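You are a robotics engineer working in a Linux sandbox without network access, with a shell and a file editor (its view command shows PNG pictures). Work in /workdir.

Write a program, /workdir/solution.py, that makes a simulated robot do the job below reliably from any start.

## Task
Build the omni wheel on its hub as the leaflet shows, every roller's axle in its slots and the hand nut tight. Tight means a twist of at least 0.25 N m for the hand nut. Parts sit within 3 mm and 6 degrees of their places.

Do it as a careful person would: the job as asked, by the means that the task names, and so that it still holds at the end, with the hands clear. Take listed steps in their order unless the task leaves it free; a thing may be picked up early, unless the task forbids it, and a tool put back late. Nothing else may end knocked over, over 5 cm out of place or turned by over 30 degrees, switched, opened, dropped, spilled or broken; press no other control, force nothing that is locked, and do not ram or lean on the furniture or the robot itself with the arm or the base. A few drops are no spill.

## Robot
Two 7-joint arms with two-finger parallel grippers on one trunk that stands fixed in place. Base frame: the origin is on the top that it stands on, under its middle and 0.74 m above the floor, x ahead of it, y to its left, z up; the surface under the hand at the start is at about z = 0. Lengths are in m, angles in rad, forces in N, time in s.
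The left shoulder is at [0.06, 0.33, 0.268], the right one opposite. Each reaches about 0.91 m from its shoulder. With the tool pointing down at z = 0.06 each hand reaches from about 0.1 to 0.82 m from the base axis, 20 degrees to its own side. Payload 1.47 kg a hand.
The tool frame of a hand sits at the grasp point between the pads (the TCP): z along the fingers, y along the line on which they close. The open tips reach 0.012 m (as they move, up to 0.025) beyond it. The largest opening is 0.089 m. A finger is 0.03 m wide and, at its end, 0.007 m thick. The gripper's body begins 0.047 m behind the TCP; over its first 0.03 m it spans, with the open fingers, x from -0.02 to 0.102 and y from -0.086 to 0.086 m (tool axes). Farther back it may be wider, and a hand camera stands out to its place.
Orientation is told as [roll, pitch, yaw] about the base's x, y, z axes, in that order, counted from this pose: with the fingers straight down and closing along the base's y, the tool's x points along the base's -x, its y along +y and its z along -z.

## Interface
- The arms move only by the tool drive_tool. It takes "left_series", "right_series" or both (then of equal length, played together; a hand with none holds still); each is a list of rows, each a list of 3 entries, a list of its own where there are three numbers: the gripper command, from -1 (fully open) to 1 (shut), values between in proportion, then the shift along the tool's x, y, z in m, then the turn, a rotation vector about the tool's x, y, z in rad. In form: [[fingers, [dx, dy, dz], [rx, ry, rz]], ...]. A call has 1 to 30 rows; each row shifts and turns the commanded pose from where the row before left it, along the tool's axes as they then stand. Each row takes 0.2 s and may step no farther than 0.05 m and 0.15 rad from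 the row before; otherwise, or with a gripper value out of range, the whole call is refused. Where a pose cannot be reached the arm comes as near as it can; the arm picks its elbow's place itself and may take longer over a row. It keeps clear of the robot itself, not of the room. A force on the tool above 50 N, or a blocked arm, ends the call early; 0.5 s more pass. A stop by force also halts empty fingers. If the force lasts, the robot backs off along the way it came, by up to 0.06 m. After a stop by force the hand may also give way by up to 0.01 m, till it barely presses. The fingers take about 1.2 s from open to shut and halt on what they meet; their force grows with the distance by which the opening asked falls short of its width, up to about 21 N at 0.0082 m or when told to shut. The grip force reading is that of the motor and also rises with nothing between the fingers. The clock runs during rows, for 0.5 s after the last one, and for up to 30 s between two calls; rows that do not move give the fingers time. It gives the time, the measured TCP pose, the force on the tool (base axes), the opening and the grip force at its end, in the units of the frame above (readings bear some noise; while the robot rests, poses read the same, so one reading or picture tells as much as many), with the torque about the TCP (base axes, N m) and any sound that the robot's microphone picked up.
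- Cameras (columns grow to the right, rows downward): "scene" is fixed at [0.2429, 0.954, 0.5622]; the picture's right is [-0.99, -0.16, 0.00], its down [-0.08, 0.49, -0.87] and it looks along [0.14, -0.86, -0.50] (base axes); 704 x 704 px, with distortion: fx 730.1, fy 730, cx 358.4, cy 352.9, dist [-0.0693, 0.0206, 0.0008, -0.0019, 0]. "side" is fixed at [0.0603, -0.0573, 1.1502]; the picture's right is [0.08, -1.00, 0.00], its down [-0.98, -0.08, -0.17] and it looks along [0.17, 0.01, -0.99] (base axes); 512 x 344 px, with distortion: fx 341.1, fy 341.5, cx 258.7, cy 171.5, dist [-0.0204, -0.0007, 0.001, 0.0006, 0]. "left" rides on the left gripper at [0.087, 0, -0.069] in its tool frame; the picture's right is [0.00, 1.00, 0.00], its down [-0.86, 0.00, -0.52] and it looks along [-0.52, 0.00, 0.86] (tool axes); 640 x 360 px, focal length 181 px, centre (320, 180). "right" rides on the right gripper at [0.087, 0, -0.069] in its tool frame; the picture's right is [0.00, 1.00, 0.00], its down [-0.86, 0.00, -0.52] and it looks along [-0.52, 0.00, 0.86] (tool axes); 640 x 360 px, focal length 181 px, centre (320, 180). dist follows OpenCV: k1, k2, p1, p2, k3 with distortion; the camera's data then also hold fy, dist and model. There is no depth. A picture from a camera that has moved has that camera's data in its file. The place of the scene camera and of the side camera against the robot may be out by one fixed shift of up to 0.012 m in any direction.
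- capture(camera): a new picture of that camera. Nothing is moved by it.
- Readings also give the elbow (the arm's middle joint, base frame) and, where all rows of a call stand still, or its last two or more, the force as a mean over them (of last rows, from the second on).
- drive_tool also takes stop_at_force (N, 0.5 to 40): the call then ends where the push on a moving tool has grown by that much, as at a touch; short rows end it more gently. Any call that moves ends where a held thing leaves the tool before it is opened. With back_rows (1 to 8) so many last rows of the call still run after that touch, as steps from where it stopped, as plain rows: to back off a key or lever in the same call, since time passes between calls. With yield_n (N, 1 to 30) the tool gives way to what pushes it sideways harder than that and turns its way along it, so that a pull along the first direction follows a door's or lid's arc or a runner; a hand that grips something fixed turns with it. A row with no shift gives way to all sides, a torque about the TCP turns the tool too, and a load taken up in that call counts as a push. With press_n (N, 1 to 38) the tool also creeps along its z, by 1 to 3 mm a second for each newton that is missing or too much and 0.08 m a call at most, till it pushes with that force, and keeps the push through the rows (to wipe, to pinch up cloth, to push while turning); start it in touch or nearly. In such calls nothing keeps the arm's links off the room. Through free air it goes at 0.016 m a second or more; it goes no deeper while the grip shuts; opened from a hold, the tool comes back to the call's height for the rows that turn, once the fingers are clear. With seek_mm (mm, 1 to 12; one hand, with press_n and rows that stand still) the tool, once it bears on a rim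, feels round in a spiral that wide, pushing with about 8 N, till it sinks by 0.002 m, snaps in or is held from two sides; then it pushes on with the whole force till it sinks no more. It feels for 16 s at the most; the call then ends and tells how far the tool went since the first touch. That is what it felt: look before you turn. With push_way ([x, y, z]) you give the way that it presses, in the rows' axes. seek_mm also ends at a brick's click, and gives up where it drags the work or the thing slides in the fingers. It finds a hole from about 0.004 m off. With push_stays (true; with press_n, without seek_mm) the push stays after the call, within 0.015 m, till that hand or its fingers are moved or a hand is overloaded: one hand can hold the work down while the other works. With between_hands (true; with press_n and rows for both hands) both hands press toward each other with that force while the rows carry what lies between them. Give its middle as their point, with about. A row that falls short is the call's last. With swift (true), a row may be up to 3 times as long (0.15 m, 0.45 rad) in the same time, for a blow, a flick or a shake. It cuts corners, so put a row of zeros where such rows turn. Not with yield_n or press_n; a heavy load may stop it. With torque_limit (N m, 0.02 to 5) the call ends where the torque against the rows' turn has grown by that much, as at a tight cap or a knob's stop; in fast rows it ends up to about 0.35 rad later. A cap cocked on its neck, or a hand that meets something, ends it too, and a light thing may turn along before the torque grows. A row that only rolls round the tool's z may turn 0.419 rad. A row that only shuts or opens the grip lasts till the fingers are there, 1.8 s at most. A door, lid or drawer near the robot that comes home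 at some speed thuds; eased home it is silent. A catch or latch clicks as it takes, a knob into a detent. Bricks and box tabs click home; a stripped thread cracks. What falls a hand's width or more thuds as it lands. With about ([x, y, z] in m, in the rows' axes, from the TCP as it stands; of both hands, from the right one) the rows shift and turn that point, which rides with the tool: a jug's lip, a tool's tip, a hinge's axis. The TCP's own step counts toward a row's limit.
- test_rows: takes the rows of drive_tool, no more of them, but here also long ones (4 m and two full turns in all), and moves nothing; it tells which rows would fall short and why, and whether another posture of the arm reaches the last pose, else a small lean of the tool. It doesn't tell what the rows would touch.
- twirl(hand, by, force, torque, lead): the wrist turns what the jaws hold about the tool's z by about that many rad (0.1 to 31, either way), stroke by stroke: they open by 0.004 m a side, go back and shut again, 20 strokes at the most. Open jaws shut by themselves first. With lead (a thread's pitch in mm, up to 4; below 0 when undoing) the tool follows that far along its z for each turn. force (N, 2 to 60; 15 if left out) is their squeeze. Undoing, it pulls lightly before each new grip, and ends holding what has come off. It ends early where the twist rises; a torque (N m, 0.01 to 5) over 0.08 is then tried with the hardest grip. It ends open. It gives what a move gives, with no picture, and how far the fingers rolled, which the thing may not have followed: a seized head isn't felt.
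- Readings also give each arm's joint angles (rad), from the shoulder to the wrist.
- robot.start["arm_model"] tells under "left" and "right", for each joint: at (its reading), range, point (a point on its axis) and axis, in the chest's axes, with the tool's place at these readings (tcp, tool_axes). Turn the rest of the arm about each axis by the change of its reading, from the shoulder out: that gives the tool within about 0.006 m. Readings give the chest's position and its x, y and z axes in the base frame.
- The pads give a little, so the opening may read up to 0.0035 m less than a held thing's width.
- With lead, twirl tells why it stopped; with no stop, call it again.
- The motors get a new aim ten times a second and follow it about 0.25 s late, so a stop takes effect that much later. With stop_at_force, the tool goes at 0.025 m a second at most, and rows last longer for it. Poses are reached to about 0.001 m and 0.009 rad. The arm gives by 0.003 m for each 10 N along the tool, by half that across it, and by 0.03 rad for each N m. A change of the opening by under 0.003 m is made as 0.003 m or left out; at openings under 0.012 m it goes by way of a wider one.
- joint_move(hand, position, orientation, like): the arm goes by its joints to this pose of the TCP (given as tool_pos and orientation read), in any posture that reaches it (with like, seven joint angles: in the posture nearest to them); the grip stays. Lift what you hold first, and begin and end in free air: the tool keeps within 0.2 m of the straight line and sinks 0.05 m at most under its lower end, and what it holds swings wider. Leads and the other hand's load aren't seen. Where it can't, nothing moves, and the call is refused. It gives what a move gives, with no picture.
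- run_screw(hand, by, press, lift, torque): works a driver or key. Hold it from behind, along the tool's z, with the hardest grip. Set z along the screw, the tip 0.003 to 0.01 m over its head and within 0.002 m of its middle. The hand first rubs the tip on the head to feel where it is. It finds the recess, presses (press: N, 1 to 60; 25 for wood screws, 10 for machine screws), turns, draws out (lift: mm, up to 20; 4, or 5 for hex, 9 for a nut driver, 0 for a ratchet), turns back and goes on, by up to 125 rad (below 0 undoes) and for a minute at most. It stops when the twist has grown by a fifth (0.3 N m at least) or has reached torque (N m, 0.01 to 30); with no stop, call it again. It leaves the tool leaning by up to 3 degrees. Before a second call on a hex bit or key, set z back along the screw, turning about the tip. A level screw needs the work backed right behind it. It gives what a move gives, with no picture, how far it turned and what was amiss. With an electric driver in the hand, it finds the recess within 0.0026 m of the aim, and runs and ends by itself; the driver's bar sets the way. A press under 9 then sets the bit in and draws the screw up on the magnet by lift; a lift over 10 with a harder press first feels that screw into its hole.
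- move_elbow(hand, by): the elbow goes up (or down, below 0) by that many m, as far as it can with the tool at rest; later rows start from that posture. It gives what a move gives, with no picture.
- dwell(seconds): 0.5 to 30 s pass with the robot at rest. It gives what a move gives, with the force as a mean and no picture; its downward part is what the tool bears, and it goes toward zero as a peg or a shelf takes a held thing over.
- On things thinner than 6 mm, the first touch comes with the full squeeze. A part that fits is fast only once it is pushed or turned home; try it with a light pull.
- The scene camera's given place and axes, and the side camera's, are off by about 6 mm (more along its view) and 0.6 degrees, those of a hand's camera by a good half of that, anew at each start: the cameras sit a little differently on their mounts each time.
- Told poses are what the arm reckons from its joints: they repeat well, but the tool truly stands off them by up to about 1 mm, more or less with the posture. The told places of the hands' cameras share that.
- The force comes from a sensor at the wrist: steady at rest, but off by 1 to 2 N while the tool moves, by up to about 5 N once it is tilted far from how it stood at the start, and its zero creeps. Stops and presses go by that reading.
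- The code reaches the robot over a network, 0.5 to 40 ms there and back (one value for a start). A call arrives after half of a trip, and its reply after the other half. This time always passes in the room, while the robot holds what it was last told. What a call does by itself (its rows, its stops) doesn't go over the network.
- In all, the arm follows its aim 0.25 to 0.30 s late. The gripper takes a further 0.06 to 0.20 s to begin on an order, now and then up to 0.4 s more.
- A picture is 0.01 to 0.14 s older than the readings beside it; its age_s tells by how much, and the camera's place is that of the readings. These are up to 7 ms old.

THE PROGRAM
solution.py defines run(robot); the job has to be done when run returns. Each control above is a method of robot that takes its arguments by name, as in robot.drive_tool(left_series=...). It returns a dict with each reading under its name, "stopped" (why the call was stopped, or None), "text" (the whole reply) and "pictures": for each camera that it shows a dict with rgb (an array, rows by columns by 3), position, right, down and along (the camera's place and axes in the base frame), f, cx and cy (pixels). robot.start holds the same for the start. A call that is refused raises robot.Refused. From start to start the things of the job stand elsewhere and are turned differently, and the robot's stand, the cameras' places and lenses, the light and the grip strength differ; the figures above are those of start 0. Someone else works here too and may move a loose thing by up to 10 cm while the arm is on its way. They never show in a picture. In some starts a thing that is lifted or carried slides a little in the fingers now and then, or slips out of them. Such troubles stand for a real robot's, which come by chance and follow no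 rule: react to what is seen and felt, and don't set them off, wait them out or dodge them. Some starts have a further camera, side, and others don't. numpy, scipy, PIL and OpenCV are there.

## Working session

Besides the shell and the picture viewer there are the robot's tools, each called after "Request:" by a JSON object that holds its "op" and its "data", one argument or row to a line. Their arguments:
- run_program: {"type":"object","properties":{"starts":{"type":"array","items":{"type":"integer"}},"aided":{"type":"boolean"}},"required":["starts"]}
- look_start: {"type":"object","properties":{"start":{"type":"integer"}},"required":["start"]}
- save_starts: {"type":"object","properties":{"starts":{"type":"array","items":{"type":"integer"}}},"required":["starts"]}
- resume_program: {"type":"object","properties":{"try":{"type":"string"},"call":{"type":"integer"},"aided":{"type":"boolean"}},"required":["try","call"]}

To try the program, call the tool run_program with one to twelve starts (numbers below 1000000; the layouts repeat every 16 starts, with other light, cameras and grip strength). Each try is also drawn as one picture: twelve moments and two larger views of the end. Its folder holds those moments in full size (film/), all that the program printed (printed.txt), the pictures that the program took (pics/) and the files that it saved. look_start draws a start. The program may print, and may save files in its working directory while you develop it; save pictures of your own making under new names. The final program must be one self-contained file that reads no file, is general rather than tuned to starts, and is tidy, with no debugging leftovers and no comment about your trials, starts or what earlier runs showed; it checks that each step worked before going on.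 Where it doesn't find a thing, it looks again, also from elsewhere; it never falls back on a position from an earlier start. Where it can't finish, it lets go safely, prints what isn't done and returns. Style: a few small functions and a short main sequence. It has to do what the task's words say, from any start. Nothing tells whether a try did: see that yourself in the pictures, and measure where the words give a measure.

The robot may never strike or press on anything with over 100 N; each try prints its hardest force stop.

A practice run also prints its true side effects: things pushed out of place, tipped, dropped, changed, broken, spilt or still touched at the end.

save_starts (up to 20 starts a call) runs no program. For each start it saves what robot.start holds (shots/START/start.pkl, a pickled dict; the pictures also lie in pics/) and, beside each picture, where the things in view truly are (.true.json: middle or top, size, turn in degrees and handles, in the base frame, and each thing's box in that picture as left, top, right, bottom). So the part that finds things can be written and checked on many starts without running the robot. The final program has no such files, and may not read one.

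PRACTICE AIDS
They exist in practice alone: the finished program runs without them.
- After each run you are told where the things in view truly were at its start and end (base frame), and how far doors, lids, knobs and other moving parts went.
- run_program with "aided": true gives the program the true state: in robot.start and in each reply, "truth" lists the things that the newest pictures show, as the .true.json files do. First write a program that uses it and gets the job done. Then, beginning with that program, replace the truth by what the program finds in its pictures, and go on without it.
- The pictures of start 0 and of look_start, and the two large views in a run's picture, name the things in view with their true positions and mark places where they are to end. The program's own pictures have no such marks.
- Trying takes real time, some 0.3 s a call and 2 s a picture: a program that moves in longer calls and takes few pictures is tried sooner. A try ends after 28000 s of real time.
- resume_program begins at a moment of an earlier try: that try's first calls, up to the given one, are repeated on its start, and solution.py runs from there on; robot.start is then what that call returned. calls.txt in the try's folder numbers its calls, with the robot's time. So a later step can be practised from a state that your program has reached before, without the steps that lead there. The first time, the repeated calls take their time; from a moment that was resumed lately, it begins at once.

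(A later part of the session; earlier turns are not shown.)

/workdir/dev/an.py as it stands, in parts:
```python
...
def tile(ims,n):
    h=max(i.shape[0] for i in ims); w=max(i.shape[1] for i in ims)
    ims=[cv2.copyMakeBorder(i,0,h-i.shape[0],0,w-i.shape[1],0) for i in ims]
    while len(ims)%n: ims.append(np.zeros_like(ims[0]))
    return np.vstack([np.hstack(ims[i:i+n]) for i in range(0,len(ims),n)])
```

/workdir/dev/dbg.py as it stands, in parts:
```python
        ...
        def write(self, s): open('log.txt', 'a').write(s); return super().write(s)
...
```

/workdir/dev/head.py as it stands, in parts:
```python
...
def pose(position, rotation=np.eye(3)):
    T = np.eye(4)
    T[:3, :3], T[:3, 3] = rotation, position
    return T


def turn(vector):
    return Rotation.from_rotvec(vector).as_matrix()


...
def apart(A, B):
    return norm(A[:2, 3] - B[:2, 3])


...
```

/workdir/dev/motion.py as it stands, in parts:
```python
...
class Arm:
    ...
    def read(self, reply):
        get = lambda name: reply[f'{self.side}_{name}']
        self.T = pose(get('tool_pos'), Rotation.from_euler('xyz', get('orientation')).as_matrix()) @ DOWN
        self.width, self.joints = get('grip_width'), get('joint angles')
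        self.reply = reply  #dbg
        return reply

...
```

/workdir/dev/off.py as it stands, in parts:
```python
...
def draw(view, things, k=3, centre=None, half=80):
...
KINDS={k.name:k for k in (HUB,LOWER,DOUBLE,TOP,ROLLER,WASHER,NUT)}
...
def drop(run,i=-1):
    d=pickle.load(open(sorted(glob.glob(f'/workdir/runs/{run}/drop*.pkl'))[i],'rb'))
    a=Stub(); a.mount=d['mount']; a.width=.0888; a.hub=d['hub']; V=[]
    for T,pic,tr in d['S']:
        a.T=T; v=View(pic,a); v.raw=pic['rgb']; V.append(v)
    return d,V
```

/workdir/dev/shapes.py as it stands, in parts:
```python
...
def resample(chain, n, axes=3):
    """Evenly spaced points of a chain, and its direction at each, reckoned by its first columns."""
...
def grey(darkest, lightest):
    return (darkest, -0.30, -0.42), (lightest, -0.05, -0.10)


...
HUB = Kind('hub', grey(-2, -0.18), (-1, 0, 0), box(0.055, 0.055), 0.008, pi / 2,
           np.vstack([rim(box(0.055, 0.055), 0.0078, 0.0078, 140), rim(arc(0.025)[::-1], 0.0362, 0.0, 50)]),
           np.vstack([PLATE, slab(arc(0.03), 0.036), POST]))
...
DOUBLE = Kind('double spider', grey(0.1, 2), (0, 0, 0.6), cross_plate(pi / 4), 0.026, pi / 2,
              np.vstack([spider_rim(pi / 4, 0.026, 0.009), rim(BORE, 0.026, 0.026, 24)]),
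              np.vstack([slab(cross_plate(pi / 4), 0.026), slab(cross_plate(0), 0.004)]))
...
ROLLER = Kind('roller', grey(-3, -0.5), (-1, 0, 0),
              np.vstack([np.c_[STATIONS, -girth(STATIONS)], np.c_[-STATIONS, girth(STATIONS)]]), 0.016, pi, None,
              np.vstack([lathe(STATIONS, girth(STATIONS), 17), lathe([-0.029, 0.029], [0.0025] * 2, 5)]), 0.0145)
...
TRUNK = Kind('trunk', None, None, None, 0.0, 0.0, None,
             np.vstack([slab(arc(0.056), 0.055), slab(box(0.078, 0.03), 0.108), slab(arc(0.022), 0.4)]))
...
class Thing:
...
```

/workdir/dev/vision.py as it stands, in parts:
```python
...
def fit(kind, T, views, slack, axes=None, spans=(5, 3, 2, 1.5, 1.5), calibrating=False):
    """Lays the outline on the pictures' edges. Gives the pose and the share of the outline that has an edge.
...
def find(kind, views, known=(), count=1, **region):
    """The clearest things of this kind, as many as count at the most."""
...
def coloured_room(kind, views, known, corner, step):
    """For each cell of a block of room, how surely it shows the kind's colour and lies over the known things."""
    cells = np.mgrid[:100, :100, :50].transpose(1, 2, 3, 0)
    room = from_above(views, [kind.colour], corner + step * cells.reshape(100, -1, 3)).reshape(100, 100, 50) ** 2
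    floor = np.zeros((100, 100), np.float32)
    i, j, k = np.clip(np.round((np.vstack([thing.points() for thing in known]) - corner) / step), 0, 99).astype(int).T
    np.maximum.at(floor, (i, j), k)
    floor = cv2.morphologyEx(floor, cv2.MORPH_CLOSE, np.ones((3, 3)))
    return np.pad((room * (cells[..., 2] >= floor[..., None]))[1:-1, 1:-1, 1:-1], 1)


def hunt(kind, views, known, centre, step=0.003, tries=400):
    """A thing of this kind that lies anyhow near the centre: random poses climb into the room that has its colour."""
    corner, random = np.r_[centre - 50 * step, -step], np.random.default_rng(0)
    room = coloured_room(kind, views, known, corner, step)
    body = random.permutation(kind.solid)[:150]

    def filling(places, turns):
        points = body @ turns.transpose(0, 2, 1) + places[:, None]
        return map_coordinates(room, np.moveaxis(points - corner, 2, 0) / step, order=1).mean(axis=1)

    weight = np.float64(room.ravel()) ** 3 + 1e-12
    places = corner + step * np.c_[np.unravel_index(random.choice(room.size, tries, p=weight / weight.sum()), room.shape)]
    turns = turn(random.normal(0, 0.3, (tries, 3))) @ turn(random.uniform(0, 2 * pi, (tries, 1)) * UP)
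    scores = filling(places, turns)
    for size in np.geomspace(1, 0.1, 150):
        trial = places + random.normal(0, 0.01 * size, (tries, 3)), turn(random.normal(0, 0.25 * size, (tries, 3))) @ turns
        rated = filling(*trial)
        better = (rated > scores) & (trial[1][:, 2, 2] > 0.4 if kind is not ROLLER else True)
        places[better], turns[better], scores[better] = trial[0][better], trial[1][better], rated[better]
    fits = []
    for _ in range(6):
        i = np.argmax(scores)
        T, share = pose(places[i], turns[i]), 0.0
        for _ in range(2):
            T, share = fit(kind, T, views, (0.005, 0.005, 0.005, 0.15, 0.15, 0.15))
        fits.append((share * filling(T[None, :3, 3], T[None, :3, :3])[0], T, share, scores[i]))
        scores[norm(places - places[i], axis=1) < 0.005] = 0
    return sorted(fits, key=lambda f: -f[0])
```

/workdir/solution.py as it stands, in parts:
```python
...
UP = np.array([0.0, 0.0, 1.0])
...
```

View /workdir/v/a.png

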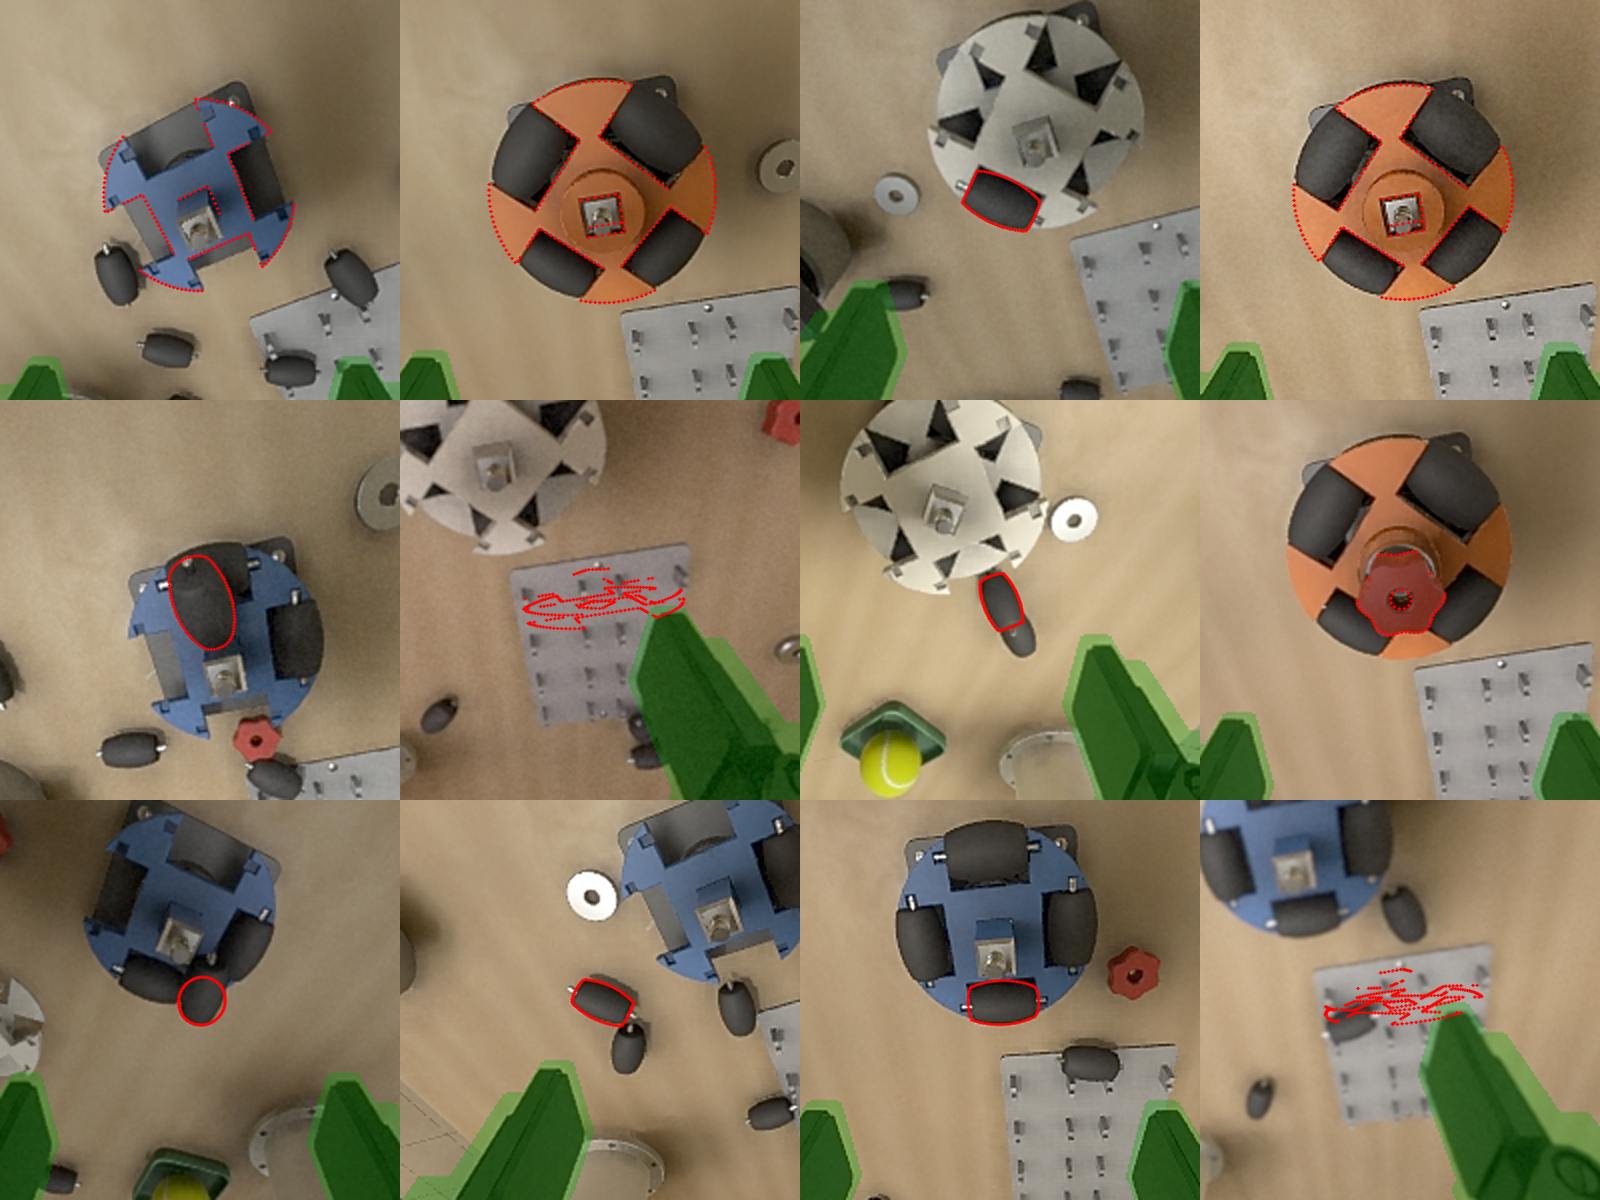

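```bash
cd /workdir; python - <<'E'
s=open('dev/vision.py').read()
s=s[:s.index('def hunt(')]+'''def hunt(kind, views, known, centre, step=0.003, tries=400):
    """A thing of this kind that lies anyhow near the centre: random poses climb into the room that has its colour."""
    corner, random = np.r_[centre - 50 * step, -step], np.random.default_rng(0)
    room = coloured_room(kind, views, known, corner, step)
    border, ahead = resample(np.vstack([kind.footprint, kind.footprint[:1]]), 60)
    halo = np.c_[border + 0.006 * ahead[:, ::-1] * (1, -1), np.full(60, kind.level - kind.rest)]
    probes = np.vstack([halo, random.permutation(kind.solid)[:120]])

    def filling(places, turns):
        points = probes @ turns.transpose(0, 2, 1) + places[:, None]
        values = map_coordinates(room, np.moveaxis(points - corner, 2, 0) / step, order=1)
        return values[:, 60:].mean(axis=1) - HALO * values[:, :60].mean(axis=1)

    weight = np.float64(room.ravel()) ** 3 + 1e-12
    places = corner + step * np.c_[np.unravel_index(random.choice(room.size, tries, p=weight / weight.sum()), room.shape)]
    turns = turn(random.normal(0, 0.3, (tries, 3))) @ turn(random.uniform(0, 2 * pi, (tries, 1)) * UP)
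    scores = filling(places, turns)
    for size in np.geomspace(1, 0.1, 200):
        trial = places + random.normal(0, 0.01 * size, (tries, 3)), turn(random.normal(0, 0.25 * size, (tries, 3))) @ turns
        rated = filling(*trial)
        better = (rated > scores) & (trial[1][:, 2, 2] > 0.6)
        places[better], turns[better], scores[better] = trial[0][better], trial[1][better], rated[better]
    fits = []
    for _ in range(16):
        i = np.argmax(scores)
        T, share = pose(places[i], turns[i]), 0.0
        for _ in range(2):
            T, share = fit(kind, T, views, (0.005, 0.005, 0.005, 0.15, 0.15, 0.15))
        fits.append((share * filling(T[None, :3, 3], T[None, :3, :3])[0], T, share, scores[i]))
        scores[norm(places - places[i], axis=1) < 0.004] = 0
    return sorted(fits, key=lambda f: -f[0])
'''
open('dev/vision.py','w').write(s)
E
cat > /tmp/t.py <<'E'
exec(open('/workdir/dev/off.py').read())
import sys
HALO=float(sys.argv[1]); DOUBLE.colour=grey(float(sys.argv[2]),2)
ims=[]
for run in sorted(glob.glob('/workdir/runs/025_*')):
    run=run.split('/')[-1]
    L=[l.split('->')[1].strip() for l in open(f'/workdir/runs/{run}/log.txt') if l.startswith('DROP')]
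    for i,l in enumerate(L):
        d,V=drop(run,i); kind=KINDS[d['kind']]
        known=[Thing(HUB,d['hub']),Thing(TRUNK,np.eye(4))]+[Thing(KINDS[k],T) for k,T in d['built']]
        known+=[Thing(KINDS[k],T) for k,T in d['loose'] if k!='roller']
        known+=find(ROLLER,V,known,8,centre=d['hub'][:2,3],half=(.2,.2))
        t=time.time(); F=hunt(kind,V,known,d['hub'][:2,3])
        print(run[4:],kind.name,l,[ '%.2f sh%.2f f%.2f r%.0f z%.0f t%.2f'%(r,sh,f,apart(T,d['hub'])*1000,T[2,3]*1000,abs(T[2,0]) if kind is ROLLER else np.arccos(T[2,2])) for r,T,sh,f in F[:2]],round(time.time()-t,1))
        if i==len(L)-1: ims.append(draw(V[3],[(kind,F[0][1])],2,half=100))
cv2.imwrite('/workdir/v/a.png',tile(ims,4))
E
python /tmp/t.py 0.7 -0.1
```

```text
start17 lower spider [(0, 41)] ['0.59 sh0.93 f0.66 r1 z36 t0.01', '0.59 sh0.93 f0.65 r0 z35 t0.01'] 2.0
start18 top spider [(1, 79)] ['0.64 sh0.89 f0.54 r0 z72 t0.00', '0.63 sh0.89 f0.67 r0 z72 t0.00'] 2.0
start20 roller [(189, 15)] ['0.03 sh0.22 f0.17 r169 z71 t0.38', '0.03 sh0.28 f0.17 r180 z43 t0.80'] 2.0
start20 roller [(47, 68)] ['0.37 sh0.57 f0.62 r45 z72 t0.24', '0.36 sh0.55 f0.59 r45 z72 t0.27'] 1.8
start21 top spider [(1, 79)] ['0.66 sh0.94 f0.71 r0 z72 t0.00', '0.65 sh0.94 f0.68 r0 z72 t0.00'] 2.1
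start22 roller [(120, 18)] ['0.24 sh0.97 f0.39 r115 z16 t0.04', '0.23 sh0.97 f0.39 r115 z16 t0.04'] 2.0
start22 roller [(177, 15)] ['0.20 sh0.94 f0.37 r116 z15 t0.11', '0.19 sh0.81 f0.39 r119 z20 t0.04'] 1.9
start22 roller [(34, 69)] ['0.23 sh0.97 f0.39 r115 z15 t0.04', '0.23 sh0.97 f0.38 r115 z15 t0.04'] 1.9
start23 double spider [(1, 58)] ['0.45 sh0.87 f0.54 r0 z45 t0.00', '0.45 sh0.87 f0.42 r0 z45 t0.00'] 2.1
start25 roller [(149, 15)] ['0.26 sh0.97 f0.32 r149 z17 t0.06', '0.25 sh0.97 f0.31 r149 z17 t0.06'] 1.9
start25 roller [(254, 15)] ['0.20 sh0.96 f0.32 r150 z16 t0.05', '0.20 sh0.96 f0.29 r150 z16 t0.05'] 1.8
start25 roller [(312, 15)] ['0.24 sh0.95 f0.29 r149 z17 t0.05', '0.23 sh0.95 f0.36 r149 z17 t0.06'] 2.0
start25 roller [(108, 22)] ['0.16 sh0.83 f0.32 r109 z23 t0.68', '0.15 sh0.76 f0.32 r150 z16 t0.04'] 1.8
start26 hand nut [(1, 111)] ['0.51 sh0.75 f0.70 r1 z102 t0.03', '0.51 sh0.76 f0.69 r0 z102 t0.02'] 1.6
start28 roller [(111, 15), (342, 15)] ['0.23 sh0.98 f0.40 r110 z16 t0.03', '0.22 sh0.97 f0.39 r110 z16 t0.01'] 1.8
start28 roller [(46, 58)] ['0.28 sh0.61 f0.53 r46 z59 t0.13', '0.28 sh0.61 f0.55 r46 z59 t0.13'] 1.7
start29 roller [(166, 15)] ['0.20 sh0.98 f0.35 r165 z17 t0.06', '0.20 sh0.98 f0.32 r165 z17 t0.06'] 1.8
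start29 roller [(132, 15)] ['0.25 sh0.94 f0.36 r132 z17 t0.05', '0.24 sh0.94 f0.40 r132 z17 t0.06'] 1.8
start29 roller [(135, 15), (104, 15)] ['0.23 sh0.98 f0.35 r103 z17 t0.03', '0.23 sh0.98 f0.35 r103 z17 t0.03'] 1.8
start29 roller [(193, 15)] ['0.26 sh0.98 f0.36 r104 z17 t0.04', '0.25 sh0.98 f0.36 r104 z17 t0.03'] 1.9
start30 roller [(47, 42)] ['0.39 sh0.60 f0.68 r47 z43 t0.07', '0.37 sh0.58 f0.67 r47 z43 t0.10'] 1.9
start31 double spider [(106, 40)] ['0.28 sh0.76 f0.37 r98 z29 t0.51', '0.05 sh0.14 f0.39 r133 z32 t1.02'] 2.2
```

```bash
cd /workdir; python - <<'E'
s=open('dev/vision.py').read()
s=s.replace("""    i, j, k = np.clip(np.round((np.vstack([thing.points() for thing in known]) - corner) / step), 0, 99).astype(int).T
""","""    points = np.vstack([thing.points() + 0.009 * UP * (thing.kind is kind) for thing in known])
    i, j, k = np.clip(np.round((points - corner) / step), 0, 99).astype(int).T
""")
open('dev/vision.py','w').write(s)
E
python /tmp/t.py 0.7 -0.1 | grep roller;  python /tmp/t.py 0.7 0.1 | grep double; python /tmp/t.py 0.7 0.0 | grep double
```

```text
start20 roller [(189, 15)] ['0.03 sh0.28 f0.17 r180 z43 t0.80', '0.02 sh0.14 f0.16 r122 z109 t0.84'] 1.9
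start20 roller [(47, 68)] ['0.44 sh0.71 f0.55 r47 z69 t0.05', '0.44 sh0.71 f0.67 r47 z69 t0.01'] 1.8
start22 roller [(120, 18)] ['0.07 sh0.33 f0.34 r118 z41 t0.02', '0.07 sh0.26 f0.34 r110 z48 t0.43'] 1.8
start22 roller [(177, 15)] ['0.06 sh0.30 f0.29 r43 z46 t0.13', '0.06 sh0.30 f0.32 r113 z39 t0.63'] 2.0
start22 roller [(34, 69)] ['0.20 sh0.54 f0.43 r34 z70 t0.60', '0.20 sh0.53 f0.41 r34 z70 t0.60'] 2.0
start25 roller [(149, 15)] ['0.06 sh0.33 f0.24 r138 z33 t0.26', '0.04 sh0.37 f0.28 r146 z24 t0.30'] 2.0
start25 roller [(254, 15)] ['0.03 sh0.27 f0.24 r144 z27 t0.67', '0.02 sh0.50 f0.22 r142 z24 t0.99'] 1.9
start25 roller [(312, 15)] ['0.06 sh0.56 f0.24 r146 z22 t0.19', '0.05 sh0.28 f0.24 r133 z45 t0.23'] 1.8
start25 roller [(108, 22)] ['0.04 sh0.25 f0.24 r101 z48 t0.47', '0.04 sh0.25 f0.26 r104 z70 t0.38'] 1.8
start28 roller [(111, 15), (342, 15)] ['0.11 sh0.55 f0.32 r44 z50 t0.03', '0.08 sh0.59 f0.31 r45 z49 t0.10'] 1.8
start28 roller [(46, 58)] ['0.27 sh0.61 f0.49 r46 z59 t0.13', '0.26 sh0.61 f0.52 r46 z59 t0.13'] 1.8
start29 roller [(166, 15)] ['0.07 sh0.26 f0.34 r42 z49 t0.25', '0.07 sh0.26 f0.32 r42 z49 t0.15'] 1.9
start29 roller [(132, 15)] ['0.07 sh0.32 f0.31 r42 z47 t0.05', '0.06 sh0.20 f0.32 r118 z54 t0.70'] 1.8
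start29 roller [(135, 15), (104, 15)] ['0.08 sh0.30 f0.36 r42 z45 t0.13', '0.07 sh0.29 f0.33 r42 z44 t0.13'] 1.9
start29 roller [(193, 15)] ['0.07 sh0.49 f0.30 r128 z25 t0.19', '0.07 sh0.29 f0.31 r124 z38 t0.58'] 1.8
start30 roller [(47, 42)] ['0.39 sh0.60 f0.68 r47 z43 t0.11', '0.37 sh0.58 f0.64 r47 z43 t0.01'] 1.9
start23 double spider [(1, 58)] ['0.05 sh0.17 f0.35 r16 z68 t0.56', '0.05 sh0.17 f0.38 r14 z70 t0.60'] 1.4
start31 double spider [(106, 40)] ['0.26 sh0.76 f0.36 r98 z29 t0.51', '0.26 sh0.75 f0.34 r98 z29 t0.51'] 2.1
start23 double spider [(1, 58)] ['0.42 sh0.87 f0.45 r0 z45 t0.00', '0.41 sh0.87 f0.43 r0 z45 t0.00'] 2.1
start31 double spider [(106, 40)] ['0.30 sh0.76 f0.39 r99 z29 t0.51', '0.30 sh0.75 f0.40 r98 z29 t0.51'] 2.0
```

```bash
cd /workdir && wc -l dev/*.py && cat dev/build.sh
```

```text
    25 dev/an.py
    36 dev/base.py
    30 dev/dbg.py
    22 dev/e1.py
    47 dev/e2.py
    44 dev/e3.py
    20 dev/e4.py
    22 dev/e5.py
    21 dev/e6.py
    28 dev/e7.py
    27 dev/fing.py
   115 dev/fit.py
    75 dev/head.py
   411 dev/job.py
   271 dev/job_old.py
    88 dev/meas.py
   154 dev/motion.py
    73 dev/off.py
    67 dev/plan.py
    17 dev/resume.py
    23 dev/roll.py
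   148 dev/shapes.py
     6 dev/sheet.py
    32 dev/spid.py
   237 dev/vision.py
    23 dev/x1.py
    39 dev/x2.py
  2101 total
#!/bin/bash
# usage: build.sh [final]
cd /workdir/dev
if [ "$1" = final ]; then cat head.py shapes.py vision.py motion.py plan.py job.py | grep -v '#dbg' > ../solution.py
else cat head.py shapes.py vision.py motion.py plan.py job.py dbg.py $1 > ../solution.py; fi
python -m py_compile ../solution.py && wc -l ../solution.py
```

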